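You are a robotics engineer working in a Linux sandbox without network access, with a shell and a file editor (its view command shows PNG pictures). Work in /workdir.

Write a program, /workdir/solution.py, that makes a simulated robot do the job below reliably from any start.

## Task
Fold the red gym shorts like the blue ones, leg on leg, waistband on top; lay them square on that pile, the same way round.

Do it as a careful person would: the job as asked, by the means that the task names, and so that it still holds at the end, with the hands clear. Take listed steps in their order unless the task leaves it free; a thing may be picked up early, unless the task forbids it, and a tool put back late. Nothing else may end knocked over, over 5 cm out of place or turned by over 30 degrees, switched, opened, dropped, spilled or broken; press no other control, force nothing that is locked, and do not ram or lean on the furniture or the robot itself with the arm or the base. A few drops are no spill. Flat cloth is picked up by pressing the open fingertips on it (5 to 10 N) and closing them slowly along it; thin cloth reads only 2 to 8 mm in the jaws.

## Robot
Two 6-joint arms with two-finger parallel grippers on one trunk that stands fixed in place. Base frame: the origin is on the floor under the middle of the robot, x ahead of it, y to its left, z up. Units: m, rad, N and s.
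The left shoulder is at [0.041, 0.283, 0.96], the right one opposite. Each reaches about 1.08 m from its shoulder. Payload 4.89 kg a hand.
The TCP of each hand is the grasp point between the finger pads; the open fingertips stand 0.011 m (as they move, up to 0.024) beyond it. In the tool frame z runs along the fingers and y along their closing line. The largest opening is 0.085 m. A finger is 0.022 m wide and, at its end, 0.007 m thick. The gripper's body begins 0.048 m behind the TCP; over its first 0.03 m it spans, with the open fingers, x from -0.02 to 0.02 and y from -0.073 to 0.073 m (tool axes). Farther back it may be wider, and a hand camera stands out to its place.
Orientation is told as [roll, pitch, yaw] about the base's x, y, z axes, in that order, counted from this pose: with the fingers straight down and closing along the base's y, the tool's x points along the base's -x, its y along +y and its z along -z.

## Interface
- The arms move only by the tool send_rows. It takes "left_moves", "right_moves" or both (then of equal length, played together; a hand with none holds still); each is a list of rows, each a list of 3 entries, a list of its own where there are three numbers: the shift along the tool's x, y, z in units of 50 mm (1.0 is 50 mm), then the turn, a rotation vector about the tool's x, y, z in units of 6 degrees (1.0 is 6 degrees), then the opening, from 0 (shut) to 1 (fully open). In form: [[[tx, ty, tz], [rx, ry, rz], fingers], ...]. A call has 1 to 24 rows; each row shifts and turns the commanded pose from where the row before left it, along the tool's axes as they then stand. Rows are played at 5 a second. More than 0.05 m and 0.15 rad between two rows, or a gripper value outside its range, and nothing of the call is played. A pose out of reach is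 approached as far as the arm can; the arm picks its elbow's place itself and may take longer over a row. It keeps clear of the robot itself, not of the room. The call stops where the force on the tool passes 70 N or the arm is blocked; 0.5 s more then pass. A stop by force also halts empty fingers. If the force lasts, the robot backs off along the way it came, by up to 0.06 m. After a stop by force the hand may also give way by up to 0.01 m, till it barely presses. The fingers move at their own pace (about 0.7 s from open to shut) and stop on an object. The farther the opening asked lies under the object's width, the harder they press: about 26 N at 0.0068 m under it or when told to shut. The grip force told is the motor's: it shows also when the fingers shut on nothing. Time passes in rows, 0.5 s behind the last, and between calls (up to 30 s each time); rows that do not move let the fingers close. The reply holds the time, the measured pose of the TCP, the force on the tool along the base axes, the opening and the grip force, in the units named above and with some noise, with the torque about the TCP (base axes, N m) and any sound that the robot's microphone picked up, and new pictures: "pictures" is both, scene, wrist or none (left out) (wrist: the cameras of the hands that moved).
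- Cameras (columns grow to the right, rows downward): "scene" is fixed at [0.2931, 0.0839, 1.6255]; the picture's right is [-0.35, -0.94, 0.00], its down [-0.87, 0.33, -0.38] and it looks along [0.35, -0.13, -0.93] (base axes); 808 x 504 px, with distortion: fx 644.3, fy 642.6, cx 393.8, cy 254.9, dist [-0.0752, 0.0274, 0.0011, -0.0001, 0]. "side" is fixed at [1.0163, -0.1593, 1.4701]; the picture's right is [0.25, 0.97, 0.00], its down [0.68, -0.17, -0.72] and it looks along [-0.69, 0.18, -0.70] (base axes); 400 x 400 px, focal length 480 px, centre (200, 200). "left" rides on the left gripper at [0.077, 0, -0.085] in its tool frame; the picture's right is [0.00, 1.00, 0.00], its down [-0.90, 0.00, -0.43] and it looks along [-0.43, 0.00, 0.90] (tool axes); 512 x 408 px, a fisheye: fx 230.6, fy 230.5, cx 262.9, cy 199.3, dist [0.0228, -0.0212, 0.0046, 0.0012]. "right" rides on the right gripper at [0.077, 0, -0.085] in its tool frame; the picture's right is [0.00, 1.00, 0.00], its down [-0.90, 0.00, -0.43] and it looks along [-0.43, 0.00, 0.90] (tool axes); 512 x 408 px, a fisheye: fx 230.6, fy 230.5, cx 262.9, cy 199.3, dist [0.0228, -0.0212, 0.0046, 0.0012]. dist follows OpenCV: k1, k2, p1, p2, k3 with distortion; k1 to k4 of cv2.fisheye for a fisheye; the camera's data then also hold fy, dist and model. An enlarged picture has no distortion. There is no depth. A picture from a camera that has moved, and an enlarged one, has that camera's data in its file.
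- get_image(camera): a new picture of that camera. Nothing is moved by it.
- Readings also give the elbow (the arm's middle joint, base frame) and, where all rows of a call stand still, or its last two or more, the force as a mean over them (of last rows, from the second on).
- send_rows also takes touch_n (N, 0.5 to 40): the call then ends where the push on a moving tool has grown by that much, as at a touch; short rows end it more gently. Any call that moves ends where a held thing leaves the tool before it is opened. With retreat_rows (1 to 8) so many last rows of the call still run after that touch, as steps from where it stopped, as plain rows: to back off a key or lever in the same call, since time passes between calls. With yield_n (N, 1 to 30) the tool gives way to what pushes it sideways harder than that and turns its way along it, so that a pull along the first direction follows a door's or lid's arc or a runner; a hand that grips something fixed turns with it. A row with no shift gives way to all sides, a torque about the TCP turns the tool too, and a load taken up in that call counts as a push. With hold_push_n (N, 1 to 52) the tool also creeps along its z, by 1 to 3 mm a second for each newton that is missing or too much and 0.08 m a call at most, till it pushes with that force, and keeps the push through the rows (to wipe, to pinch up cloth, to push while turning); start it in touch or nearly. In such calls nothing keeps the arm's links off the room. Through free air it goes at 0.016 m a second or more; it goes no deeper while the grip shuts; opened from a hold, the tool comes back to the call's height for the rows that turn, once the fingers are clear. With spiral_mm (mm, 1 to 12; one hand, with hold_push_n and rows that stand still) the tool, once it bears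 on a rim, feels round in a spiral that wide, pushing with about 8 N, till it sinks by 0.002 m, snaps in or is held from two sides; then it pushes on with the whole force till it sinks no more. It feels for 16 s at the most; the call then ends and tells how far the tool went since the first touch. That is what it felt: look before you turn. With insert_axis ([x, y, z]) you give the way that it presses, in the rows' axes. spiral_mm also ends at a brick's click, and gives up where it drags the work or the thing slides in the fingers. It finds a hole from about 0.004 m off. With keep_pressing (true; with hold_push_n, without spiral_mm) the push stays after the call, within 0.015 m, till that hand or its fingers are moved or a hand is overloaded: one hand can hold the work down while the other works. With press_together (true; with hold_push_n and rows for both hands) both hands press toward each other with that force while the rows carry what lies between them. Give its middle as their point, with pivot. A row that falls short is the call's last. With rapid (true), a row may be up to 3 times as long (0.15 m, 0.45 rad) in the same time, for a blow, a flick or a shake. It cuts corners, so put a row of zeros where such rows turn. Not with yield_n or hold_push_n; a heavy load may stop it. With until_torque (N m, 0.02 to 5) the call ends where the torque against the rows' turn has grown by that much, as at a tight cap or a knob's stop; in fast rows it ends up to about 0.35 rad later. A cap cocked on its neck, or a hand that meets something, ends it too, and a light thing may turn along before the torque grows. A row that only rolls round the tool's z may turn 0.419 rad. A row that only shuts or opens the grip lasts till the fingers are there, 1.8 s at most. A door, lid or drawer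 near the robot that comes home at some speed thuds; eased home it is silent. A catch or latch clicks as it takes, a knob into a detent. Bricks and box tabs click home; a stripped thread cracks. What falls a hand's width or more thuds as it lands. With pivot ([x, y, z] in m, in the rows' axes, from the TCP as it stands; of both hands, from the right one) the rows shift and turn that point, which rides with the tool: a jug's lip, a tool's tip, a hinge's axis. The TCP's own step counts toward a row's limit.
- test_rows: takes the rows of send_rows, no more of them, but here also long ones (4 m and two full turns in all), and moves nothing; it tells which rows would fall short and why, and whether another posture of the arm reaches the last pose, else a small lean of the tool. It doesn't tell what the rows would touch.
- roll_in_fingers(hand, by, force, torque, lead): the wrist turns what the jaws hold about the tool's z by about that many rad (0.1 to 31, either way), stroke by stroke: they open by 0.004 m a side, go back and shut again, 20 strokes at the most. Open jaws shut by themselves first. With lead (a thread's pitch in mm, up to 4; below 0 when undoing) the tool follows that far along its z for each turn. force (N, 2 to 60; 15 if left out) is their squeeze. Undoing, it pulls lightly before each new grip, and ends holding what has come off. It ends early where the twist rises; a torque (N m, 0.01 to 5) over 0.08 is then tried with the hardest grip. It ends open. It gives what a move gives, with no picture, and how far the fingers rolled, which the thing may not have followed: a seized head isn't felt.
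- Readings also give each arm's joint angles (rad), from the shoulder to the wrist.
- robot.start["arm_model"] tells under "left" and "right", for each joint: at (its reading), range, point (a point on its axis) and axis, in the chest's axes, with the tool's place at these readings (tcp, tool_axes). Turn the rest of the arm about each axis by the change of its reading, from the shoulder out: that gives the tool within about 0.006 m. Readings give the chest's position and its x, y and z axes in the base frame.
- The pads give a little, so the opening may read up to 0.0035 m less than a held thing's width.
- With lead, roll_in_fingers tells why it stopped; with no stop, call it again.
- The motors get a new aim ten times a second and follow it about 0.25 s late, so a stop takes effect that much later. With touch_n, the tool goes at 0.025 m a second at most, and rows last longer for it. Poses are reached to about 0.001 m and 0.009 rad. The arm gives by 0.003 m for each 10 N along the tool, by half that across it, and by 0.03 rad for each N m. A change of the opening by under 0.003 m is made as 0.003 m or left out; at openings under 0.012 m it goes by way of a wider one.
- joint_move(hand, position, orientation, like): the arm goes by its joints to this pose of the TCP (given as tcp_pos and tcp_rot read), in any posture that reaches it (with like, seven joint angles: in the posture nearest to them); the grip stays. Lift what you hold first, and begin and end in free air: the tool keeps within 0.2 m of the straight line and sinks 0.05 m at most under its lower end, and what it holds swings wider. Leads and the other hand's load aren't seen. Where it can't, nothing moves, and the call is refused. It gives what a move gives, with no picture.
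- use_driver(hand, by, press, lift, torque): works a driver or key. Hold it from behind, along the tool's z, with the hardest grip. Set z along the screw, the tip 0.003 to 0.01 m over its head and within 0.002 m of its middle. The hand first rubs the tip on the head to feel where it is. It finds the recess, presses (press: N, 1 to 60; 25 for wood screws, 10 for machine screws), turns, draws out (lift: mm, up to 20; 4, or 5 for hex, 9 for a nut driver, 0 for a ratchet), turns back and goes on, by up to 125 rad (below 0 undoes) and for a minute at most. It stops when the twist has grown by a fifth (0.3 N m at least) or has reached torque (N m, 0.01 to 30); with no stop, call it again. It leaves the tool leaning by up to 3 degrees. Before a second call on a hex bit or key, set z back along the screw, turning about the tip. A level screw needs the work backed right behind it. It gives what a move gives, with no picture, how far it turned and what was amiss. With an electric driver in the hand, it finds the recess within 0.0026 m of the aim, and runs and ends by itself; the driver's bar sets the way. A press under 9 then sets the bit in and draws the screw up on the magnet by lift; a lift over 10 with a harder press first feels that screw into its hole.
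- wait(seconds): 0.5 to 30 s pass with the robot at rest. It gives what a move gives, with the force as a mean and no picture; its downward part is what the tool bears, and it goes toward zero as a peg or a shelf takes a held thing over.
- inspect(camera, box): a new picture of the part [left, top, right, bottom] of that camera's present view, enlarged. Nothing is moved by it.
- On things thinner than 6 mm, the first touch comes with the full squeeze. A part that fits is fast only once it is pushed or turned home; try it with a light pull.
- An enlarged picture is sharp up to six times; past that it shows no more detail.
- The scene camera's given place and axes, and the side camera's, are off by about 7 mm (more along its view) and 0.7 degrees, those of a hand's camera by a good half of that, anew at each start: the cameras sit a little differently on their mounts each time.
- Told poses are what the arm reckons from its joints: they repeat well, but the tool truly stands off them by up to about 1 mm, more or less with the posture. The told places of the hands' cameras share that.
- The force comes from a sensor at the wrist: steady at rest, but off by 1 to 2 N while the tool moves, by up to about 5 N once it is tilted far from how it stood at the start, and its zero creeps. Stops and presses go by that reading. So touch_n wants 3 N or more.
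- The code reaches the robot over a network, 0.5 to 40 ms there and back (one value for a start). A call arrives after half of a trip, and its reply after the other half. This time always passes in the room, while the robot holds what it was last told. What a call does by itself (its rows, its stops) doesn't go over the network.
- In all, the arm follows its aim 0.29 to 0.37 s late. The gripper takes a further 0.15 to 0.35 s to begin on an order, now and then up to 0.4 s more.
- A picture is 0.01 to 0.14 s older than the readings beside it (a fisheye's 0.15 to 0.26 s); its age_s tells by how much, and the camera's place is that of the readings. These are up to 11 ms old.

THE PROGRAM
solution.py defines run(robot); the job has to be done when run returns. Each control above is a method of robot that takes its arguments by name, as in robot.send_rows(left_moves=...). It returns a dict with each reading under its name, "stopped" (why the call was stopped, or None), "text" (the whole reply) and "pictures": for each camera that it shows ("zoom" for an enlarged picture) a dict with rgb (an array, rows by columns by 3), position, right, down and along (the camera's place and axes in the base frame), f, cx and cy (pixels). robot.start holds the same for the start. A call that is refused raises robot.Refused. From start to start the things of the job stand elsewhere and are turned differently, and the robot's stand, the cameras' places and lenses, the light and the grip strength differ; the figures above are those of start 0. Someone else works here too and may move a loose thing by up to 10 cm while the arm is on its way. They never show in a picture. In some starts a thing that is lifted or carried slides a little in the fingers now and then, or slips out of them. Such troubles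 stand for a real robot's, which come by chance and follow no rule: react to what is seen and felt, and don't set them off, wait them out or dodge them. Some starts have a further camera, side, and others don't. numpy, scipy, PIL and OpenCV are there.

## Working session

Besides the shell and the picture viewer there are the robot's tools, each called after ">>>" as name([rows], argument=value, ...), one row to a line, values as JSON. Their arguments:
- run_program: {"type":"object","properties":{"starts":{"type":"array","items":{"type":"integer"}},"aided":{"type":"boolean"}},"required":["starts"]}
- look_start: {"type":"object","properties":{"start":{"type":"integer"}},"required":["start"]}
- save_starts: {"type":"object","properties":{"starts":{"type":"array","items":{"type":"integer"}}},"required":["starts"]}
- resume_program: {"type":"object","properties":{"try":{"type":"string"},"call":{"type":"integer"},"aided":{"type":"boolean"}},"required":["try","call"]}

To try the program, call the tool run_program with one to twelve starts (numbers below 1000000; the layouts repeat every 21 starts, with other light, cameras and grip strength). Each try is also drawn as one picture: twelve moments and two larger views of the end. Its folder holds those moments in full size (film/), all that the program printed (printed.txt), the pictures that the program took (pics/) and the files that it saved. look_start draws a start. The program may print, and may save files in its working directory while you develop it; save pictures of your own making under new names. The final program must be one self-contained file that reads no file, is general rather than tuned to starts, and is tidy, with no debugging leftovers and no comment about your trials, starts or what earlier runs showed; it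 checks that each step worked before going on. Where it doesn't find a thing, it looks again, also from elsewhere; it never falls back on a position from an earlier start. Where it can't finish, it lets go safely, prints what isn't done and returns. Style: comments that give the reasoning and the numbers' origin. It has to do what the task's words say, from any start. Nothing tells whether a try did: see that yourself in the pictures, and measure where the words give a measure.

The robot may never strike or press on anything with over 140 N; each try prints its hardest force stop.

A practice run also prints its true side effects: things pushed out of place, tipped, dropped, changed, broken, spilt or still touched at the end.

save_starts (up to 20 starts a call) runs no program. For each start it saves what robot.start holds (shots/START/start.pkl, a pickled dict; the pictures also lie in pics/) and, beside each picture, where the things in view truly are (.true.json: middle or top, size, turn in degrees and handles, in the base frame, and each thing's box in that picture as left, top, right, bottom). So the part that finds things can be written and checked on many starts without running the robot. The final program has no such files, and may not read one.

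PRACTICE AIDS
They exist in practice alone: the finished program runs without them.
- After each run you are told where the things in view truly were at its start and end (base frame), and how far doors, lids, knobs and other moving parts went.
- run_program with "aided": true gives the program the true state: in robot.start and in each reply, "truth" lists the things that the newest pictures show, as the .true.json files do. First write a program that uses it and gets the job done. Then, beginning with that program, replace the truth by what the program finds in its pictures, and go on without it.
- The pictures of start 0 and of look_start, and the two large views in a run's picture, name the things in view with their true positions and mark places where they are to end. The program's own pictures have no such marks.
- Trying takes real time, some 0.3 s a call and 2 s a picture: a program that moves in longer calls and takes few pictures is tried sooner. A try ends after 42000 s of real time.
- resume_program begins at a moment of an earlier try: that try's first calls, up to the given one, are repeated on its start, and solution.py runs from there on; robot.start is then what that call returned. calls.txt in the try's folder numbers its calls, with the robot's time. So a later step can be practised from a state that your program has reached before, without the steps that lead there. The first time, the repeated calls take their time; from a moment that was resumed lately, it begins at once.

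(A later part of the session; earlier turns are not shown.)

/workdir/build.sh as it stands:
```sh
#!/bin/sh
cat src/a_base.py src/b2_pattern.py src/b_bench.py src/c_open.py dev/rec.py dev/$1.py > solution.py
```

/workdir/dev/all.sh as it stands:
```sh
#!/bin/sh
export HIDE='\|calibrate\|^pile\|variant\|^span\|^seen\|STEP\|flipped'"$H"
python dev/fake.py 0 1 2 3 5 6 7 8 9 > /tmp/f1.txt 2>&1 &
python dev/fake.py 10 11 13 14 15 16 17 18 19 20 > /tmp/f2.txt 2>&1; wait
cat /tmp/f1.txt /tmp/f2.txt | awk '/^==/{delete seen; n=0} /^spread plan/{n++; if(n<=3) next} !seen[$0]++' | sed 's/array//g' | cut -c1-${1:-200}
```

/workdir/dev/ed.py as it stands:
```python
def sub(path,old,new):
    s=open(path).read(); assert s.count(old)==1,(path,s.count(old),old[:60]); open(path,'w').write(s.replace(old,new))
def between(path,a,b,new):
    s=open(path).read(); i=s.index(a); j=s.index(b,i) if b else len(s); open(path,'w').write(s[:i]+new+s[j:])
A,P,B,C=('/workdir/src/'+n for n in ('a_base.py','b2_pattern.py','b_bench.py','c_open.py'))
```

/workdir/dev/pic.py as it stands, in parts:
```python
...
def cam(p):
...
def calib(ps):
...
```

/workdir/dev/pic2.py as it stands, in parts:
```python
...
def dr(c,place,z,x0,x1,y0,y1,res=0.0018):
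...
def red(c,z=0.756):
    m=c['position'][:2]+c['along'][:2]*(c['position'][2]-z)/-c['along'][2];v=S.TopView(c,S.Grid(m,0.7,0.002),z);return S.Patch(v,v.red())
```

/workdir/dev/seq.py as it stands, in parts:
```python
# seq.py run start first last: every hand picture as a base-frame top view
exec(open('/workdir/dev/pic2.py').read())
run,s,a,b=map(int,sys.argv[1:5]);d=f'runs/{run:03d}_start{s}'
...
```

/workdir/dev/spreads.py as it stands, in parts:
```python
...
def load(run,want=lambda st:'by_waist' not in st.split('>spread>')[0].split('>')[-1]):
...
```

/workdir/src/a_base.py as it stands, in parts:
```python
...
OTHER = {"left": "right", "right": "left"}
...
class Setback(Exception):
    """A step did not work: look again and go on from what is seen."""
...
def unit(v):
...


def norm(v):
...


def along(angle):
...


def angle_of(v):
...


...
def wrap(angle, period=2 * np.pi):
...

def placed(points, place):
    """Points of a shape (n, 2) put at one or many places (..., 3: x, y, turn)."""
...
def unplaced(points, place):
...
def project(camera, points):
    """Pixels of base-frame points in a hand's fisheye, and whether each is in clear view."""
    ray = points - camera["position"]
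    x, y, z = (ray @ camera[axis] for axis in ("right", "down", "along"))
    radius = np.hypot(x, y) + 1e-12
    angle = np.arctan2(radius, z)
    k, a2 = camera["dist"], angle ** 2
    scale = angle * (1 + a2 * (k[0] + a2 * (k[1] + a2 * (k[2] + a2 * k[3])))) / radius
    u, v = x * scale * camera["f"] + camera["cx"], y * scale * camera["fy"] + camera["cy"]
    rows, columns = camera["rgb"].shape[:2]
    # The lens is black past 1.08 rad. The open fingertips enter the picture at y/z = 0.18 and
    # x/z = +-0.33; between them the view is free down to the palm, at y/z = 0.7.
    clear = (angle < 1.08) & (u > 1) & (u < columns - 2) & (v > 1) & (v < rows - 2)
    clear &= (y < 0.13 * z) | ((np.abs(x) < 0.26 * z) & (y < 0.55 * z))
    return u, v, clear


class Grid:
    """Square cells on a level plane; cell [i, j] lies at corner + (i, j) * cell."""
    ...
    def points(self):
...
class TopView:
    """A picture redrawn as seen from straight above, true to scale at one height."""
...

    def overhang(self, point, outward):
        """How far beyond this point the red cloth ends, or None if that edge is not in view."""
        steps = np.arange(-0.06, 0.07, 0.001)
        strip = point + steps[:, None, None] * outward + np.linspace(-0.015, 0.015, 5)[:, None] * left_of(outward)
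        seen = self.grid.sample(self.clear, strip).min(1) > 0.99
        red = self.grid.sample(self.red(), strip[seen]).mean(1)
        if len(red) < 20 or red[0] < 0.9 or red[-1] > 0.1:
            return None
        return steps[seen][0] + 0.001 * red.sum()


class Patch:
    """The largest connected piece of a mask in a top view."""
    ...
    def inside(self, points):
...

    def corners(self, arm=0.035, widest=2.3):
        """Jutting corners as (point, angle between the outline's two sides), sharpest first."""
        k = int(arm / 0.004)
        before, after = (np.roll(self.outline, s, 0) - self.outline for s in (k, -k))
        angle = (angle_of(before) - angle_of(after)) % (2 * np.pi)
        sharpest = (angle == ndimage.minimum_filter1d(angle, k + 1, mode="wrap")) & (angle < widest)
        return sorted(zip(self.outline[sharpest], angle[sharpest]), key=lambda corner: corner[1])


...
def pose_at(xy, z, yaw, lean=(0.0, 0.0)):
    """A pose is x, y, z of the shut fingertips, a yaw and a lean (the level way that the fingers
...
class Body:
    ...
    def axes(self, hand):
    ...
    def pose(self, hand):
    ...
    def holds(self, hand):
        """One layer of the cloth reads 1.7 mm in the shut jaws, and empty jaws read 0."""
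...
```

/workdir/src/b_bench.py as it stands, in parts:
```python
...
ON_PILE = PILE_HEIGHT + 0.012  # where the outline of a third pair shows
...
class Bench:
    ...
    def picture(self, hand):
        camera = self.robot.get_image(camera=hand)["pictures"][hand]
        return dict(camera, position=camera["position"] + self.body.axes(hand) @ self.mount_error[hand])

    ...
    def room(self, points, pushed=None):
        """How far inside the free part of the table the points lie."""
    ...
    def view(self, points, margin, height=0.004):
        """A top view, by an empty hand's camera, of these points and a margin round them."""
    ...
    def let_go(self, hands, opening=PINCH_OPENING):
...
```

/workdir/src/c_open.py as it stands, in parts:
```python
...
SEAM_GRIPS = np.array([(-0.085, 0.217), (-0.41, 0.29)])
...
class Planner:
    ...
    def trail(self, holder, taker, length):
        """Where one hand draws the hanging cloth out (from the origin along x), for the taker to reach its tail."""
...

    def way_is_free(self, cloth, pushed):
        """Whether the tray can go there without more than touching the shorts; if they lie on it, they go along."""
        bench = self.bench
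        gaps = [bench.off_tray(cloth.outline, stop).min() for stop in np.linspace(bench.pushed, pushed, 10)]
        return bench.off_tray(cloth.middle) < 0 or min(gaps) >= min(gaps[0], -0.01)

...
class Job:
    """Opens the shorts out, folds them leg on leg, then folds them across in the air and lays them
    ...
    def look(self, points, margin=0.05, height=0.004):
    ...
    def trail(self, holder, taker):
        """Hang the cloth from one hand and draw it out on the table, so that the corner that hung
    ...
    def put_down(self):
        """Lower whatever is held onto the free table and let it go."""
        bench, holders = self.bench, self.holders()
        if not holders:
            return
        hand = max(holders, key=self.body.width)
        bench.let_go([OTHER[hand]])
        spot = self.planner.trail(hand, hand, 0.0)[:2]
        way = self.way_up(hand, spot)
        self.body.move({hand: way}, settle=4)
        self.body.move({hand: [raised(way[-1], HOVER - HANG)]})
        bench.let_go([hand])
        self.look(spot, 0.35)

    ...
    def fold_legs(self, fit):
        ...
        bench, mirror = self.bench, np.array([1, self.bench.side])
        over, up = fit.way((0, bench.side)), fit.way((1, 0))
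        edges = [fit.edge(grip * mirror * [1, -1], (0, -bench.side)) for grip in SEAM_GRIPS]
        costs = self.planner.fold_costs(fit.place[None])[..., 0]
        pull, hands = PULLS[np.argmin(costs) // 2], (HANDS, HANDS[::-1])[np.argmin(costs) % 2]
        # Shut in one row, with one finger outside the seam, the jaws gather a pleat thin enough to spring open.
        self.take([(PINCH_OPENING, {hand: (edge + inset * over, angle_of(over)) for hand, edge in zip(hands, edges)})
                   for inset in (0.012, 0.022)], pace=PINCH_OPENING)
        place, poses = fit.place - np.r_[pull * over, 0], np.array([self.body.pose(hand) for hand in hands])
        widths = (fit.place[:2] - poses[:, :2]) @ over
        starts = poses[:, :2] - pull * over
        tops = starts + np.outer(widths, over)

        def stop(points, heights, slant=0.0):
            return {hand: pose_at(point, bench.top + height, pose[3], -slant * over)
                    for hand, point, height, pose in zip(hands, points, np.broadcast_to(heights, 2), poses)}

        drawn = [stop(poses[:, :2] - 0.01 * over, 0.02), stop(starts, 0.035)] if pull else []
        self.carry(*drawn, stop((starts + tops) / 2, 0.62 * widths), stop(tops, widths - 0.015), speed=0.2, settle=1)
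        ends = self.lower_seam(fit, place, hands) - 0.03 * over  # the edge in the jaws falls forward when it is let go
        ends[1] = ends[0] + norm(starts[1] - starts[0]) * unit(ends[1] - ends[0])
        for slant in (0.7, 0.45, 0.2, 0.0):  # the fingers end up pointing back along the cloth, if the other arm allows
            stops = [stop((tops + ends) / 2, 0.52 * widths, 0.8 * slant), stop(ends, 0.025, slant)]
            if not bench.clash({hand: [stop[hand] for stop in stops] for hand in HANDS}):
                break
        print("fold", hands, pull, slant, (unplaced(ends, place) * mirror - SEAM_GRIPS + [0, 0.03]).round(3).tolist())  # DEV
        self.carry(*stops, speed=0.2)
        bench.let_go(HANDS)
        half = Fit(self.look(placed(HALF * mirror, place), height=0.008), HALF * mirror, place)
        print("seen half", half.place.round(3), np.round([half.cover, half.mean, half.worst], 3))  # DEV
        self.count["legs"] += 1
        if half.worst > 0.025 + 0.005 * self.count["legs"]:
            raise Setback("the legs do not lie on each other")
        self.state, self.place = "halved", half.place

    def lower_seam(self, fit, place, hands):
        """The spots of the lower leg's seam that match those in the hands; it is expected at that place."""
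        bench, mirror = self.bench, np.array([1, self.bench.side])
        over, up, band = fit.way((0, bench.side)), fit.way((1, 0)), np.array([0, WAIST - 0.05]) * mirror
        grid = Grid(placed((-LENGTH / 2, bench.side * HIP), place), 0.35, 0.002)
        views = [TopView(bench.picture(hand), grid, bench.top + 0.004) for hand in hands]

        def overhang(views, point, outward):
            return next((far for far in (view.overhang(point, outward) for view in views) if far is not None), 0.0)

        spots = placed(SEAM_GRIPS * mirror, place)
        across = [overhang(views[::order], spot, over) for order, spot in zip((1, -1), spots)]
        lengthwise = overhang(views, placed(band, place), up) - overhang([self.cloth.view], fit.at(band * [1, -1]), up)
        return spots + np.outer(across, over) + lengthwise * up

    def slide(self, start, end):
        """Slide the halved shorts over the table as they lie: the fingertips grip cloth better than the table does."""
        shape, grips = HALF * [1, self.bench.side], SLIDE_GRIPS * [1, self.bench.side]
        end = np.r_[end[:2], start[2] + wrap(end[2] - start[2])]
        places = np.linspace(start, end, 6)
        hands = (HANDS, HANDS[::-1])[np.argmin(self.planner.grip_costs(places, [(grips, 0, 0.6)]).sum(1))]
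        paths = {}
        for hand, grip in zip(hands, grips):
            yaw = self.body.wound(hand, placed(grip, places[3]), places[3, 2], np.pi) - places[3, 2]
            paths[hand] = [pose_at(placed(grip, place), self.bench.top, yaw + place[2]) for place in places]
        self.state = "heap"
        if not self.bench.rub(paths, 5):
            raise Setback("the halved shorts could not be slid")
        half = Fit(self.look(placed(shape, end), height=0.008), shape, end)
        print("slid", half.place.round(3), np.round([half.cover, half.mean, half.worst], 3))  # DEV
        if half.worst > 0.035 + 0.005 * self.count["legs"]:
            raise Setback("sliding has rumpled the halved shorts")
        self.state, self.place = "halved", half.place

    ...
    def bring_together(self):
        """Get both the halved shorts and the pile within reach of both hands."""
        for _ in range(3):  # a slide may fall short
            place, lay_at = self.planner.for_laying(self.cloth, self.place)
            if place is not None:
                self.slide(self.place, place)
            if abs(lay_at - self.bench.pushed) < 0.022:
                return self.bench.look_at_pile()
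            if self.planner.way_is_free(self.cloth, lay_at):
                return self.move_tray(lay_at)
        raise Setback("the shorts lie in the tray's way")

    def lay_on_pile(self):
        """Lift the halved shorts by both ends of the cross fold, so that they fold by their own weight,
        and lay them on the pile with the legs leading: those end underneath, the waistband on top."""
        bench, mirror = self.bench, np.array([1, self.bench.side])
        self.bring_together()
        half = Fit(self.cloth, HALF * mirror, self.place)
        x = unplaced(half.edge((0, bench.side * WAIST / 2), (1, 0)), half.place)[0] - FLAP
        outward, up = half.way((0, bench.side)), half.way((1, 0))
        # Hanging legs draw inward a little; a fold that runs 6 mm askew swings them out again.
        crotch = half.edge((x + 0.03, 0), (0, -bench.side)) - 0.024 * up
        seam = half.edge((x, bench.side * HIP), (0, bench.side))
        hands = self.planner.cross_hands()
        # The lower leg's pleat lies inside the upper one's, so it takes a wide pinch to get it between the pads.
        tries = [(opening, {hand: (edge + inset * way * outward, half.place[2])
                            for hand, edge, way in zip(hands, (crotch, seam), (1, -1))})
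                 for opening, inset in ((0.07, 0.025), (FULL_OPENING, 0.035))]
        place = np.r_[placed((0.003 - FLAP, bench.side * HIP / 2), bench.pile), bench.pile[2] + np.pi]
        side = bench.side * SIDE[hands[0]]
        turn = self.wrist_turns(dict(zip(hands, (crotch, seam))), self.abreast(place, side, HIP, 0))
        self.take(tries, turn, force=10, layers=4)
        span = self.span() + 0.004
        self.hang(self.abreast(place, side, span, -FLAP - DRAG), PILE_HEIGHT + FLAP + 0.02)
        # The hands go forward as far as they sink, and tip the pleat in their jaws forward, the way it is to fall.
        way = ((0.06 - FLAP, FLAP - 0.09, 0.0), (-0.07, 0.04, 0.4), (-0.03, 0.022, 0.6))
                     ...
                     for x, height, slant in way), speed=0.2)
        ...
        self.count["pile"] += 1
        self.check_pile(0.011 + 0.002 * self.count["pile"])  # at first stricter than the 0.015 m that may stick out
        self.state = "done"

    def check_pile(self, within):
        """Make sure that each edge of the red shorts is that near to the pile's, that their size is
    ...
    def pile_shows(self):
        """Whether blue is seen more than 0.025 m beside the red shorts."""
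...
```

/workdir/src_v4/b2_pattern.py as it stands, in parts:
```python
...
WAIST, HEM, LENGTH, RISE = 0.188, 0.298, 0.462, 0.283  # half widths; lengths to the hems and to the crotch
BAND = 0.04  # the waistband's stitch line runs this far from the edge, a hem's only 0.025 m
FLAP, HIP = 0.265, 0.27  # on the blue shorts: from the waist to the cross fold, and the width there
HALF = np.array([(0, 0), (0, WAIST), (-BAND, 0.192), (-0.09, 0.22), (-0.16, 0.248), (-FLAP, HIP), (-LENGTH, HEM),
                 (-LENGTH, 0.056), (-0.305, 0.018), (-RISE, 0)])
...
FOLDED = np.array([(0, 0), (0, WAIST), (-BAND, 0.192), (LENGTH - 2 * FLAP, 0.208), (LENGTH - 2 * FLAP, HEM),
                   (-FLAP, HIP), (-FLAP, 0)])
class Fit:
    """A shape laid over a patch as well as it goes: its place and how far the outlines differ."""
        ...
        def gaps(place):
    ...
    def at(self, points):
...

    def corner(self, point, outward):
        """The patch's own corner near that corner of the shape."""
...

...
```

View /tmp/a.png

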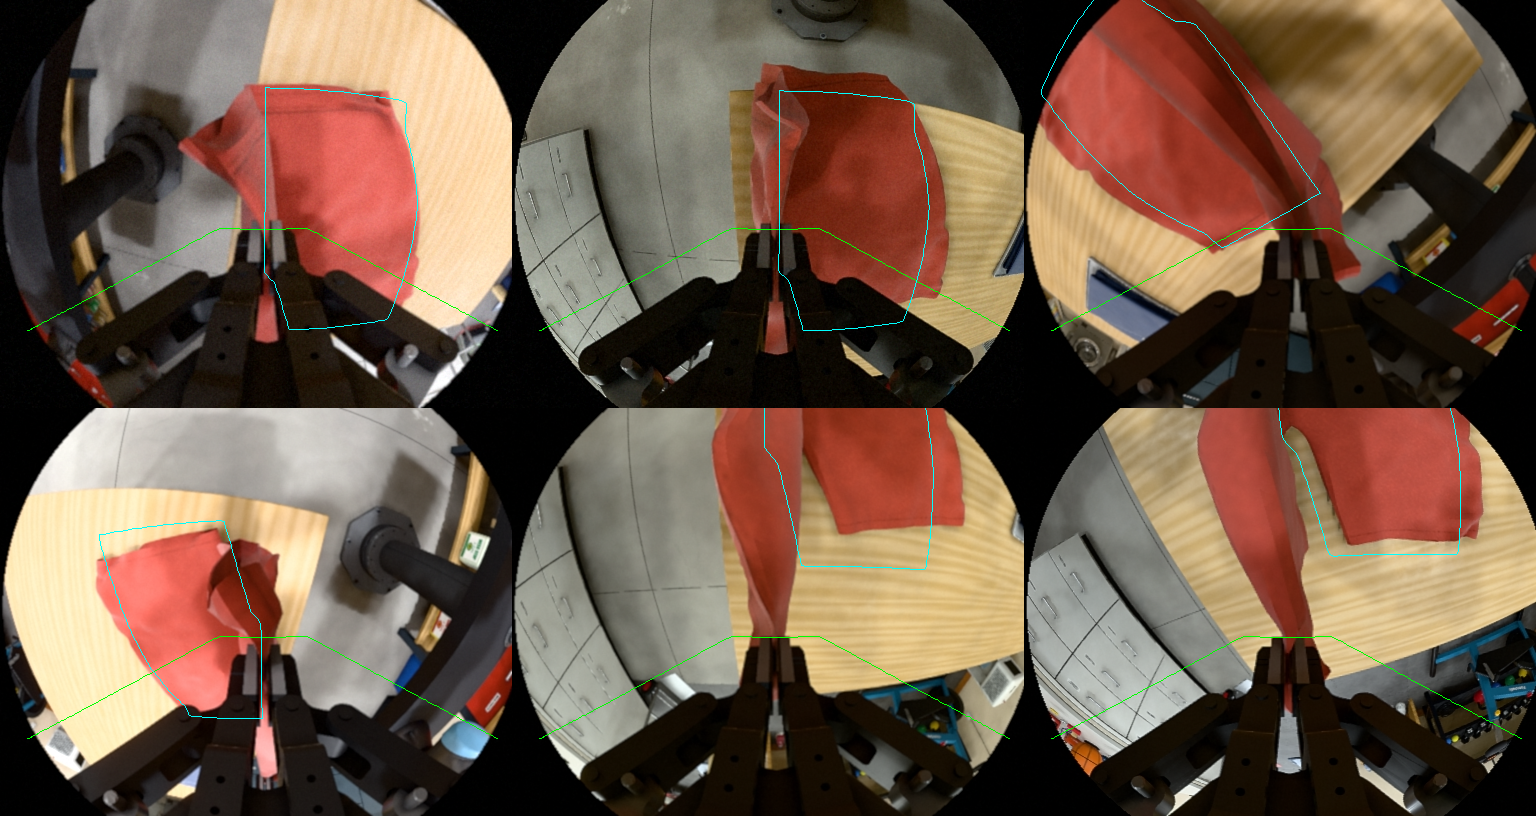

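```bash
cd /workdir; cp -r src src_v5; sed -n '/def fold_legs/,/def slide/p' src/c_open.py | grep -n DEV | cut -c1-60; python3 - <<'EOF'
exec(open('/workdir/dev/ed.py').read())
sub(A,'''    # The lens is black past 1.08 rad. The open fingertips enter the picture at y/z = 0.18 and
    # x/z = +-0.33; between them the view is free down to the palm, at y/z = 0.7.
    clear = (angle < 1.08) & (u > 1) & (u < columns - 2) & (v > 1) & (v < rows - 2)
    clear &= (y < 0.13 * z) | ((np.abs(x) < 0.26 * z) & (y < 0.55 * z))
    return u, v, clear
''','''    clear = (angle < 1.08) & (u > 1) & (u < columns - 2) & (v > 1) & (v < rows - 2)  # the lens is black past 1.08 rad
    if camera.get("shut"):
        # The shut fingertips enter the picture at y/z = 0.1, and their links fall away to both sides.
        return u, v, clear & (y < np.maximum(0.08 * z, 0.55 * np.abs(x)))
    # The open ones enter at y/z = 0.18 and x/z = +-0.33; between them the view is free down to the palm, at y/z = 0.7.
    return u, v, clear & ((y < 0.13 * z) | ((np.abs(x) < 0.26 * z) & (y < 0.55 * z)))
''')
sub(A,'''    def overhang(self, point, outward):''','''    def red_rim(self):
        """The points at which the red cloth is seen to end."""
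        red = ndimage.binary_closing(ndimage.binary_opening(self.red()))
        return self.grid.points()[red & ~ndimage.binary_erosion(red) & ndimage.binary_erosion(self.clear, iterations=3)]

    def overhang(self, point, outward):''')
sub(A,'''    def corners(self, arm=0.035, widest=2.3):''','''    def creases(self):
        """The cells, away from the edge, that are 4 % lighter or darker than the cloth 0.01 m round them.
        The arms' shadows are too soft for that, and the picture's grain is too fine."""
        light, cloth = np.log(self.view.rgb[..., 0] + 10), (self.depth > 0.006).astype(float)
        total, weight = (ndimage.gaussian_filter(values, 0.01 / self.grid.cell) for values in (light * cloth, cloth))
        contrast = ndimage.gaussian_filter(light, 1.0) - total / np.maximum(weight, 1e-3)
        return self.grid.points()[(np.abs(contrast) > 0.04) & (self.depth > 0.02)]

    def corners(self, arm=0.035, widest=2.3):''')
sub(P,'''    def corner(self, point, outward):''','''    def creased(self):
        """The share of the patch that lies in creases, between the stitch lines of waistband and hems."""
        x = unplaced(self.patch.creases(), self.place)[:, 0]
        return ((0.04 - LENGTH < x) & (x < -BAND - 0.03)).sum() / len(self.patch.points)

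    def corner(self, point, outward):''')
sub(B,'''        return dict(camera, position=camera["position"] + self.body.axes(hand) @ self.mount_error[hand])''','''        position = camera["position"] + self.body.axes(hand) @ self.mount_error[hand]
        return dict(camera, position=position, shut=self.body.holds(hand))''')
between(C,'    def lower_seam(self','    def slide(self','''    def lower_seam(self, fit, place, hands):
        """The spots of the lower leg's seam that match those in the hands. That half of the shorts is
        expected at this place, but it lags and swings out by up to 0.2 rad when it is drawn along."""
        bench, mirror = self.bench, np.array([1, self.bench.side])
        grid = Grid(placed((-LENGTH / 2, bench.side * HIP), place), 0.35, 0.002)
        views = [TopView(bench.picture(hand), grid, bench.top + 0.004) for hand in hands]
        rim = np.vstack([view.red_rim() for view in views])
        rim = rim[bench.side * unplaced(rim, place)[:, 1] > 0.14]  # farther in, the hanging half may be in front
        if len(rim) > 100:
            place = least_squares(lambda at: self.cloth.inside(fit.at(unplaced(rim, at))), place,
                                  loss="soft_l1", f_scale=0.003, x_scale=(1, 1, 4)).x

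        def overhang(views, place, point, outward):
            found = (view.overhang(placed(point, place), placed(outward, place * [0, 0, 1])) for view in views)
            return next((far for far in found if far is not None and abs(far) < 0.04), 0.0)

        grips, band = SEAM_GRIPS * mirror, np.array([0, WAIST - 0.05]) * mirror
        across = [overhang(views[::order], place, grip, (0, bench.side)) for order, grip in zip((1, -1), grips)]
        up = overhang(views, place, band, (1, 0)) - overhang([self.cloth.view], fit.place, band * [1, -1], (1, 0))
        print("lower", place.round(3), np.round(across, 3), round(up, 3), len(rim))  # DEV
        return placed(grips + np.c_[(up, up), across] * mirror, place)

''')
EOF
./build.sh e7; cat > /tmp/t.py <<'EOF'
exec(open('/workdir/dev/pic2.py').read())
import pickle,types,solution as N
ims=[]
for name,cs,op,pl in pickle.load(open('/tmp/legs22.pkl','rb')):
    tips=np.array([c['position']+c['ax']@[-0.077,0,0.109] for c in cs[1:3]])
    j=types.SimpleNamespace();j.bench=types.SimpleNamespace(side=-1,top=0.75,picture=lambda h:dict(cs[1+h],shut=True))
    c=cs[0];v=N.TopView(c,N.Grid(N.placed((-.23,0),op),0.5,0.002),0.754);j.cloth=N.Patch(v,v.red());fit=N.Fit(j.cloth,N.OPEN,op)
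    print(name,pl.round(3),end=' ');sp=N.Job.lower_seam(j,fit,pl,(0,1))
    print('    spots',((N.unplaced(sp,pl)*[1,-1]-N.SEAM_GRIPS)*1000).round().tolist(),'len',round(N.norm(sp[0]-sp[1])*1000-N.norm(tips[0]-tips[1])*1000))
    a,px=dr(cs[1],pl,0.754,0.08,-0.5,-0.08,-0.42,0.0023);b,_=dr(cs[2],pl,0.754,0.08,-0.5,-0.08,-0.42,0.0023);a[160:]=b[160:]
    for q in px(N.unplaced(sp,pl)): cv2.circle(a,tuple(np.int32(q)),3,(255,0,0),-1)
    cv2.putText(a,name,(2,12),0,0.45,(0,255,0),1);ims.append(a)
k=8;ims+=[ims[0]*0]*(-len(ims)%k)
cv2.imwrite('/tmp/a.png',np.vstack([np.hstack(ims[i:i+k]) for i in range(0,len(ims),k)]))
EOF
python3 /tmp/t.py
```

```text
29:        print("fold", hands, pull, slant, (unplaced(ends,
33:        print("seen half", half.place.round(3), np.round(
1008:109 [0.415 0.015 2.693] lower [4.000e-01 1.000e-03 2.869e+00] [ 0.006 -0.002] -0.0 433
    spots [[47.0, -2.0], [63.0, 46.0]] len -3
1008:177 [0.42  0.02  2.619] lower [4.080e-01 2.000e-03 2.752e+00] [0.004 0.003] -0.004 429
    spots [[27.0, -7.0], [40.0, 34.0]] len -1
1009:183 [ 0.535 -0.182  3.272] lower [ 0.552 -0.198  3.482] [-0.003 -0.005] 0.002 360
    spots [[34.0, -10.0], [56.0, 55.0]] len -13
1009:374 [ 0.527 -0.181  3.238] lower [ 0.552 -0.199  3.456] [-0.004 -0.036] 0.012 351
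    spots [[37.0, -13.0], [54.0, 25.0]] len -12
1009:475 [ 0.526 -0.188  3.246] lower [ 0.541 -0.21   3.457] [ 0.002 -0.011] 0.017 370
    spots [[51.0, -12.0], [71.0, 42.0]] len -12
1009:540 [ 0.517 -0.184  3.271] lower [ 0.545 -0.203  3.505] [ 0.006 -0.006] 0.018 380
    spots [[46.0, -7.0], [69.0, 54.0]] len -9
1009:633 [ 0.542 -0.182  3.309] lower [ 0.557 -0.202  3.495] [-0.01  -0.015] -0.004 327
    spots [[25.0, -19.0], [43.0, 35.0]] len -12
1010:127 [0.486 0.489 1.94 ] lower [0.461 0.468 2.119] [-0.001  0.002] 0.001 343
    spots [[31.0, -21.0], [50.0, 39.0]] len 3
1010:336 [0.473 0.494 1.946] lower [0.443 0.477 2.169] [-0.002 -0.008] 0.005 363
    spots [[49.0, -25.0], [72.0, 40.0]] len 8
1010:594 [0.467 0.482 1.976] lower [0.434 0.451 2.179] [-0.     0.004] 0.011 343
    spots [[42.0, -32.0], [64.0, 35.0]] len 3
1011:123 [ 0.507 -0.194  3.112] lower [ 0.513 -0.246  3.451] [ 0.01  -0.009] 0.004 400
    spots [[77.0, -27.0], [113.0, 59.0]] len 6
1011:196 [ 0.523 -0.199  3.125] lower [ 0.537 -0.247  3.425] [ 0.005 -0.01 ] 0.009 386
    spots [[63.0, -31.0], [94.0, 47.0]] len 4
1012:151 [ 0.477 -0.183  3.163] lower [ 0.482 -0.191  3.187] [-0.     0.003] 0.004 407
    spots [[5.0, -6.0], [7.0, 5.0]] len 5
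1013:147 [0.752 0.08  1.588] lower [0.74  0.073 1.624] [ 0.    -0.004] -0.003 473
    spots [[-3.0, -9.0], [0.0, -1.0]] len 3
1014:110 [ 0.549 -0.198  3.129] lower [ 0.555 -0.22   3.286] [-0.003 -0.002] 0.005 386
    spots [[32.0, -14.0], [48.0, 36.0]] len 3
1015:233 [ 0.696 -0.199  4.805] lower [ 0.707 -0.197  4.829] [-0.003  0.019] -0.002 392
    spots [[2.0, -12.0], [4.0, 18.0]] len 5
1016:312 [0.463 0.182 3.151] lower [0.475 0.164 3.206] [-0.001  0.001] -0.014 382
    spots [[-14.0, -13.0], [-9.0, 6.0]] len 0
1016:417 [0.451 0.192 3.127] lower [0.464 0.172 3.19 ] [ 0.    -0.004] 0.003 372
    spots [[4.0, -15.0], [9.0, 1.0]] len -2
1017:114 [0.54  0.504 1.859] lower [0.524 0.484 1.988] [-0.001  0.004] -0.003 358
    spots [[11.0, -13.0], [24.0, 33.0]] len 2
1018:112 [0.468 0.131 2.754] lower [0.463 0.116 2.971] [ 0.006 -0.004] -0.001 316
    spots [[48.0, 4.0], [69.0, 63.0]] len -2
1018:171 [0.467 0.15  2.753] lower [0.47  0.152 2.889] [ 0.    -0.009] 0.0 375
    spots [[29.0, 12.0], [41.0, 47.0]] len -9
1019:123 [0.652 0.324 1.711] lower [0.649 0.324 1.726] [-0.002  0.002] 0.004 371
    spots [[7.0, -4.0], [8.0, 4.0]] len -3
```

View /tmp/a.png

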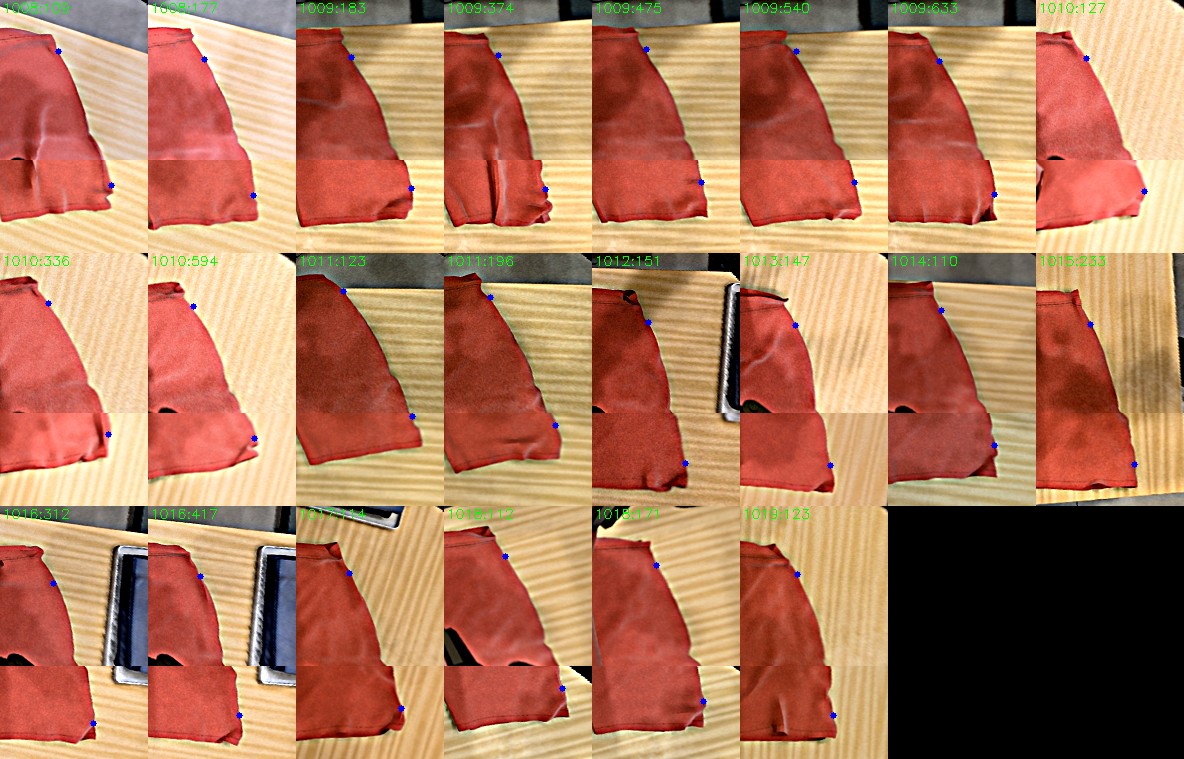

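```bash
cd /workdir; python3 - <<'EOF'
exec(open('/workdir/dev/ed.py').read())
sub(C,"swings out by up to 0.2 rad when","turns by up to 0.3 rad when")
sub(C,'''        place, poses = fit.place - np.r_[pull * over, 0], np.array([self.body.pose(hand) for hand in hands])
        widths = (fit.place[:2] - poses[:, :2]) @ over
        starts = poses[:, :2] - pull * over
        tops = starts + np.outer(widths, over)

        def stop(points, heights, slant=0.0):
            return {hand: pose_at(point, bench.top + height, pose[3], -slant * over)
''','''        shift = -pull * over - 0.03 * (pull > 0) * up  # the half that is drawn along creeps toward the waist
        place, poses = fit.place + np.r_[shift, 0], np.array([self.body.pose(hand) for hand in hands])
        widths = (fit.place[:2] - poses[:, :2]) @ over
        starts = poses[:, :2] + shift
        tops = starts + np.outer(widths, over)

        def stop(points, heights, slant=0.0, turn=0.0):
            return {hand: pose_at(point, bench.top + height, pose[3] + turn, -slant * along(angle_of(over) + turn))
''')
sub(C,'''        ends = self.lower_seam(fit, place, hands) - 0.03 * over  # the edge in the jaws falls forward when it is let go
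        ends[1] = ends[0] + norm(starts[1] - starts[0]) * unit(ends[1] - ends[0])
''','''        ends = self.lower_seam(fit, place, hands) - 0.02 * over  # the edge in the jaws falls forward when it is let go
        turn = wrap(angle_of(ends[1] - ends[0]) - angle_of(starts[1] - starts[0]))
        ends = placed(starts - starts[0], np.r_[ends[0], turn])
''')
sub(C,"stops = [stop((tops + ends) / 2, 0.52 * widths, 0.8 * slant), stop(ends, 0.025, slant)]","stops = [stop((tops + ends) / 2, 0.52 * widths, 0.8 * slant, turn / 2), stop(ends, 0.025, slant, turn)]")
sub(C,'''        half = Fit(self.look(placed(HALF * mirror, place), height=0.008), HALF * mirror, place)''','''        half = Fit(self.look(placed(HALF * mirror, place), 0.07, 0.008), HALF * mirror, place + [0, 0, turn])''')
sub(C,'''print("seen half", half.place.round(3), np.round([half.cover, half.mean, half.worst], 3))''','''print("seen half", half.place.round(3), np.round([half.cover, half.mean, half.worst, half.creased()], 3))''')
sub(C,'''            raise Setback("the legs do not lie on each other")
''','''            raise Setback("the legs do not lie on each other")
        if half.creased() > 0.03 + 0.015 * self.count["legs"]:  # the upper leg's edge alone makes up to 0.03
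            raise Setback("the upper leg does not lie smooth")
''')
sub(C,'''    def way_is_free(self, cloth, pushed):
        """Whether the tray can go there without more than touching the shorts; if they lie on it, they go along."""''','''    def way_is_free(self, cloth, pushed, nudge=0.01):
        """Whether the tray can go there without more than nudging the shorts; if they lie on it, they go along."""''')
sub(C,"min(gaps) >= min(gaps[0], -0.01)","min(gaps) >= min(gaps[0], -nudge)")
sub(C,"for _ in range(3):  # a slide may fall short","for nudge in (0.01, 0.018, 0.03):  # a slide may fall short, and a small table may have no better place")
sub(C,'''            if self.planner.way_is_free(self.cloth, lay_at):
                return self.move''','''            if self.planner.way_is_free(self.cloth, lay_at, nudge):
                return self.move''')
sub(C,'''        hand = max(holders, key=self.body.width)
        bench.let_go([OTHER[hand]])
        spot = self.planner.trail(hand, hand, 0.0)[:2]
''','''        spots = {hand: self.planner.trail(hand, hand, 0.0)[:2] for hand in holders}
        hand, spot = max(spots.items(), key=lambda choice: bench.room(choice[1]))
        bench.let_go([OTHER[hand]])
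''')
EOF
grep -n "def check_pile" -A18 src/c_open.py; grep -h "^RES" runs/02[01]_*/log.txt
```

```text
586:    def check_pile(self, within):
587-        """Make sure that each edge of the red shorts is that near to the pile's, that their size is
588-        nearly as close, that no corner is missing, and that the pile is still under them."""
589-        bench, mirror = self.bench, np.array([1, self.bench.side])
590-        cloth = self.look(placed(FOLDED * mirror, bench.pile), height=ON_PILE)
591-        own = unplaced(cloth.outline, bench.pile) * mirror
592-        # The pile's rounded edges lie in shade, so it looks 4 mm smaller all round than it is.
593-        beyond = np.r_[FOLDED.min(0) - own.min(0), own.max(0) - FOLDED.max(0)] - 0.004
594-        larger = beyond[:2] + beyond[2:]
595-        fit = Fit(cloth, FOLDED * mirror, bench.pile)
596-        print("RES beyond fold,crotch,waist,seam", (beyond + 0.004).round(3), "turn", round(fit.place[2] - bench.pile[2], 3), np.round([fit.cover, fit.mean, fit.worst], 4), self.pile_shows())  # DEV
597-        if max(np.abs(beyond).max(), np.abs(larger).max() - 0.004, fit.worst - 0.02) > within or self.pile_shows():
598-            raise Setback("the shorts do not lie square on the pile")
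599-        print(f"The shorts lie folded on the pile, each edge within {1000 * np.abs(beyond).max():.0f} mm of the pile's.")
600-
601-    def pile_shows(self):
602-        """Whether blue is seen more than 0.025 m beside the red shorts."""
603-        beside = (self.cloth.depth < -0.025) & (self.cloth.depth > -0.1)
604-        return (self.cloth.view.blue() & beside).sum() * self.cloth.grid.cell ** 2 > 0.001
RES old hang [5, 3, -5] [37, 36, 35] laid [24, 28, 31] y [-12, 11, -2] z [0, 0, 3] 0.6 4.6
RES sweep hang [3, 4, -6] [37, 36, 35] laid [33, 32, 33] y [-15, 14, 0] z [0, 0, 1] 0.64 3.9
RES fast hang [0, 1, -9] [38, 36, 34] laid [32, 30, 32] y [-15, 14, 0] z [0, 0, 1] 0.62 2.0
RES fling1 hang [0, 1, -9] [38, 36, 34] laid [34, 30, 32] y [-15, 16, 2] z [1, 0, 0] 0.64 2.8
RES fling2 hang [4, 8, -3] [38, 35, 35] laid [33, 30, 32] y [-15, 17, 2] z [1, 1, 0] 0.65 2.4
RES old hang [1, 4, -7] [38, 36, 35] laid [33, 29, 32] y [-12, 11, 0] z [0, 0, 4] 0.62 4.2
RES sweep hang [1, 3, -7] [38, 36, 35] laid [34, 32, 33] y [-15, 16, 1] z [1, 1, 1] 0.65 3.9
RES fast hang [-1, 0, -9] [38, 37, 34] laid [33, 31, 32] y [-16, 15, 1] z [1, 1, 0] 0.64 1.8
RES fling1 hang [0, 1, -9] [38, 36, 34] laid [34, 30, 32] y [-16, 17, 2] z [1, 1, 1] 0.64 2.5
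RES fling2 hang [4, 8, -3] [38, 35, 36] laid [34, 30, 32] y [-15, 17, 2] z [1, 1, 0] 0.65 2.4
RES beyond fold,crotch,waist,seam [ 0.017  0.014  0.007 -0.009] turn -0.013 [1.072  0.0052 0.0146 0.    ]
RES beyond fold,crotch,waist,seam [ 0.008  0.011  0.011 -0.005] turn -0.009 [1.0373e+00 3.6000e-03 1.5700e-02 1.0000e-04]
RES beyond fold,crotch,waist,seam [ 0.004  0.008  0.006 -0.008] turn 0.027 [1.02   0.0031 0.0095 0.    ]
RES beyond fold,crotch,waist,seam [0.006 0.01  0.016 0.002] turn 0.001 [1.0676e+00 5.1000e-03 1.4300e-02 1.0000e-04]
RES beyond fold,crotch,waist,seam [0.007 0.008 0.011 0.002] turn -0.012 [1.0402 0.0042 0.0127 0.    ]
RES beyond fold,crotch,waist,seam [0.007 0.004 0.004 0.001] turn 0.011 [1.0149 0.0038 0.0254 0.    ]
RES beyond fold,crotch,waist,seam [ 0.006  0.005  0.007 -0.007] turn 0.05 [1.0196 0.005  0.0194 0.    ]
RES beyond fold,crotch,waist,seam [0.019 0.011 0.005 0.015] turn -0.042 [1.0781 0.007  0.0245 0.    ]
RES beyond fold,crotch,waist,seam [0.002 0.005 0.006 0.01 ] turn 0.032 [1.0385 0.0054 0.0176 0.    ]
```

```bash
cd /workdir; python3 - <<'EOF'
exec(open('/workdir/dev/ed.py').read())
between(C,'    def check_pile(self','    def pile_shows','''    def check_pile(self, margin):
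        """Make sure that the red shorts' edges and size are within 0.025 m of the pile's, that nothing
        sticks out by 0.015 m, that no corner is missing, and that the pile is still under them."""
        bench, mirror = self.bench, np.array([1, self.bench.side])
        cloth = self.look(placed(FOLDED * mirror, bench.pile), height=ON_PILE)
        own = unplaced(cloth.outline, bench.pile) * mirror
        # The blue shorts measure 0.317 by 0.278 m, which is 6 mm more all round than their outline shows.
        beyond = np.r_[FOLDED.min(0) - own.min(0), own.max(0) - FOLDED.max(0)] - 0.006
        larger = beyond[:2] + beyond[2:]
        fit = Fit(cloth, FOLDED * mirror, bench.pile)
        print("RES beyond fold,crotch,waist,seam", (beyond + 0.006).round(3), "turn", round(fit.place[2] - bench.pile[2], 3), np.round([fit.cover, fit.mean, fit.worst, fit.creased()], 3), self.pile_shows())  # DEV
        off = max(-beyond.min(), np.abs(larger).max(), fit.worst - 0.017)  # soft corners are rounded by that much
        if off > 0.025 - margin or beyond.max() > 0.015 - margin / 3 or self.pile_shows():
            raise Setback("the shorts do not lie square on the pile")
        print(f"The shorts lie folded on the pile, each edge within {1000 * np.abs(beyond).max():.0f} mm of the pile's.")

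''')
sub(C,'''self.check_pile(0.011 + 0.002 * self.count["pile"])  # at first stricter than the 0.015 m that may stick out''','''self.check_pile(0.009 / self.count["pile"])  # a margin for the measure's own error, less with each new try''')
sub(C,"a fold that runs 6 mm askew","a fold that runs 9 mm askew")
sub(C,"- 0.024 * up","- 0.021 * up")
sub(C,"placed((0.003 - FLAP, bench.side * HIP / 2), bench.pile)","placed((0.001 - FLAP, bench.side * HIP / 2), bench.pile)")
EOF
./build.sh e7; cat > /tmp/t.py <<'EOF'
exec(open('/workdir/dev/pic2.py').read())
import pickle,solution as N
for name,cs,op,pl in pickle.load(open('/tmp/legs22.pkl','rb')):
    v=N.TopView(cs[3],N.Grid(N.placed((-.23,0),pl),0.5,0.002),0.758);print(name,round(N.Fit(N.Patch(v,v.red()),N.HALF*[1,-1],pl).creased(),3),end='; ')
for d in sorted(glob.glob('runs/022_*')):
    ps=[p for p in sorted(glob.glob(d+'/pics/*.png')) if 'left' in p or 'right' in p];calib(ps);c=cam(ps[-1])
    v=N.TopView(c,N.Grid(c['position'][:2],0.6,0.002),0.798);print(d,round(N.Fit(N.Patch(v,v.red()),N.FOLDED*[1,-1]).creased(),3))
EOF
python3 /tmp/t.py; H='\|^lower\|^push\|^lay plans\|^slant\|^fold\|^slid' dev/all.sh 150 | grep -v "^RES\|^waist" | head -90
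```

```text
1008:109 0.052; 1008:177 0.001; 1009:183 0.031; 1009:374 0.023; 1009:475 0.083; 1009:540 0.045; 1009:633 0.082; 1010:127 0.022; 1010:336 0.008; 1010:594 0.007; 1011:123 0.077; 1011:196 0.118; 1012:151 0.005; 1013:147 0.018; 1014:110 0.006; 1015:233 0.005; 1016:312 0.014; 1016:417 0.023; 1017:114 0.023; 1018:112 0.082; 1018:171 0.021; 1019:123 0.032; runs/022_start1008 0.02
runs/022_start1009 0.083
runs/022_start1010 0.027
runs/022_start1011 0.096
runs/022_start1012 0.044
runs/022_start1013 0.024
runs/022_start1014 0.055
runs/022_start1015 0.037
runs/022_start1016 0.04
runs/022_start1017 0.087
runs/022_start1018 0.055
runs/022_start1019 0.048
== 0 22.6
spread plan [0.87  0.16  0.524] 0.0071 room 0.01
Going back a step: the fingers did not get hold of the cloth.
spread plan [0.51  0.136 2.618] 0.0071 room 0.013
CLASH ['step', 'go_on_from_open', 'fold_legs', 'carry'] [[ 0.53 -0.06  0.94 -0.52  0.    0.  ]
 [ 0.55 -0.01  0.92 -0.45  0.    0.  ]
 [ 0.58  0.04  0.89 -0.39  0.    0.  ]
 [ 0.6   0.09  0.87 -0.32  0.    0.  ]
 [ 0.62  0.14  0.84 -0.25  0.    0.  ]
 [ 0.64  0.18  0.82 -0.19  0.    0.  ]
 [ 0.67  0.23  0.79 -0.12  0.    0.  ]] [[ 0.81 -0.22  1.01 -0.52  0.    0.  ]
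 [ 0.84 -0.16  0.98 -0.45  0.    0.  ]
 [ 0.87 -0.11  0.94 -0.39  0.    0.  ]
 [ 0.9  -0.05  0.91 -0.32  0.09  0.04]
 [ 0.93  0.01  0.87 -0.25  0.22  0.11]
 [ 0.95  0.07  0.84 -0.19  0.38  0.21]
 [ 0.98  0.13  0.8  -0.12  0.64  0.38]] [0.16  0.16  0.16  0.149 0.139 0.14  0.134]
Going back a step: the arms are in each other's way.
 [ 0.64  0.18  0.82 -0.18  0.    0.  ]
 [ 0.95  0.07  0.84 -0.18  0.39  0.21]
 [ 0.98  0.13  0.8  -0.12  0.65  0.38]] [0.16  0.16  0.16  0.149 0.138 0.14  0.133]
FAILED the shorts would not come out neatly folded
#165 t=291.2 w=23 ti
== 1 36.4
spread plan [ 1.014 -0.152  0.131] 0.0001 room 0.068
spread plan [ 0.534 -0.104  3.272] 0.0073 room 0.031
spread plan [ 0.99  -0.008  0.131] 0.0 room 0.068
The shorts lie folded on the pile, each edge within 7 mm of the pile's.
#110 t=198.4 w=36 ti
== 2 27.4
spread plan [0.99  0.4   6.152] 0.0062 room 0.023
spread plan [0.702 0.568 1.963] 0.0364 room 0.007
WARN slack -0.186 gap 0.231 low -0.003 go_on_from_open>fold_legs>carry>play
WARN slack -0.186 gap 0.271 low -0.003 go_on_from_open>fold_legs>let_go>grip
WARN slack -0.168 gap 0.278 low 0.001 go_on_from_open>fold_legs>let_go>lift>play
WARN slack -0.088 gap 0.309 low 0.121 go_on_from_open>fold_legs>look>find>view>travel>play
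The shorts lie folded on the pile, each edge within 6 mm of the pile's.
#141 t=260.2 w=27 ti
== 3 45.2
spread plan [1.038 0.064 0.   ] 0.0013 room 0.048
spread plan [0.534 0.04  3.142] 0.0075 room 0.026
spread plan [1.014 0.088 0.   ] 0.0 room 0.072
CLASH ['step', 'go_on_from_open', 'fold_legs', 'carry'] [[ 0.65 -0.2   0.94  0.   -0.01 -0.01]
 [ 0.64 -0.13  0.92  0.07 -0.   -0.  ]
 [ 0.64 -0.07  0.89  0.13 -0.   -0.  ]
 [ 0.64 -0.    0.87  0.2  -0.   -0.  ]
 [ 0.63  0.06  0.84  0.27  0.01 -0.  ]
 [ 0.63  0.13  0.82  0.34  0.03 -0.02]
 [ 0.62  0.19  0.79  0.4   0.07 -0.06]] [[ 0.97 -0.2   1.01 -0.    0.29  0.07]
 [ 0.97 -0.12  0.98  0.07  0.29  0.08]
 [ 0.96 -0.05  0.94  0.13  0.33  0.12]
 [ 0.96  0.03  0.91  0.2   0.38  0.19]
 [ 0.96  0.11  0.87  0.27  0.47  0.29]
 [ 0.95  0.18  0.84  0.34  0.61  0.47]
 [ 0.95  0.26  0.8   0.4   0.86  0.73]] [0.057 0.056 0.051 0.048 0.047 0.048 0.053]
Going back a step: the arms are in each other's way.
 [ 0.63  0.13  0.82  0.33  0.03 -0.02]
 [ 0.95  0.18  0.84  0.33  0.61  0.47]
 [ 0.95  0.26  0.8   0.4   0.85  0.72]] [0.057 0.056 0.051 0.048 0.047 0.048 0.053]
 [ 0.63  0.13  0.82  0.34  0.03 -0.03]
 [ 0.95  0.26  0.8   0.4   0.84  0.72]] [0.057 0.056 0.051 0.048 0.047 0.048 0.052]
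FAILED the shorts would not come out neatly folded
#223 t=403.8 w=45 ti
== 5 32.7
spread plan [ 0.942 -0.344  0.131] 0.0 room 0.082
spread plan [0.75  0.064 1.571] 0.0033 room 0.072
spread plan [ 0.966 -0.32   0.131] 0.0 room 0.08
spread plan [ 0.966 -0.2    0.131] 0.0 room 0.083
The shorts lie folded on the pile, each edge within 7 mm of the pile's.
#120 t=218.2 w=33 ti
== 6 45.5
spread plan [1.014 0.088 0.   ] 0.0 room 0.07
spread plan [0.558 0.04  3.142] 0.0088 room 0.034
CLASH ['step', 'go_on_from_open', 'fold_legs', 'carry'] [[ 0.67 -0.2   0.94 -0.    0.   -0.01]
 [ 0.67 -0.13  0.92  0.07  0.01 -0.01]
 [ 0.66 -0.07  0.89  0.13  0.02 -0.01]
 [ 0.66 -0.    0.87  0.2   0.02 -0.01]
 [ 0.65  0.06  0.84  0.27  0.03 -0.02]
 [ 0.65  0.13  0.82  0.34  0.1  -0.08]
 [ 0.65  0.19  0.79  0.4   0.1  -0.09]] [[ 1.   -0.2   1.01  0.    0.36  0.09]
 [ 0.99 -0.12  0.98  0.07  0.37  0.11]
 [ 0.99 -0.05  0.94  0.14  0.4   0.15]
 [ 0.98  0.03  0.91  0.2   0.46  0.23]
 [ 0.98  0.11  0.87  0.27  0.56  0.36]
 [ 0.97  0.18  0.84  0.34  0.8   0.64]
 [ 0.97  0.26  0.8   0.4   0.88  0.72]] [0.045 0.045 0.045 0.045 0.046 0.043 0.054]
Going back a step: the arms are in each other's way.
 [ 0.65  0.13  0.82  0.33  0.1  -0.08]
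 [ 0.65  0.2   0.79  0.4   0.09 -0.08]] [[ 1.   -0.2   1.01 -0.    0.36  0.09]
 [ 0.99 -0.05  0.94  0.13  0.41  0.15]
```

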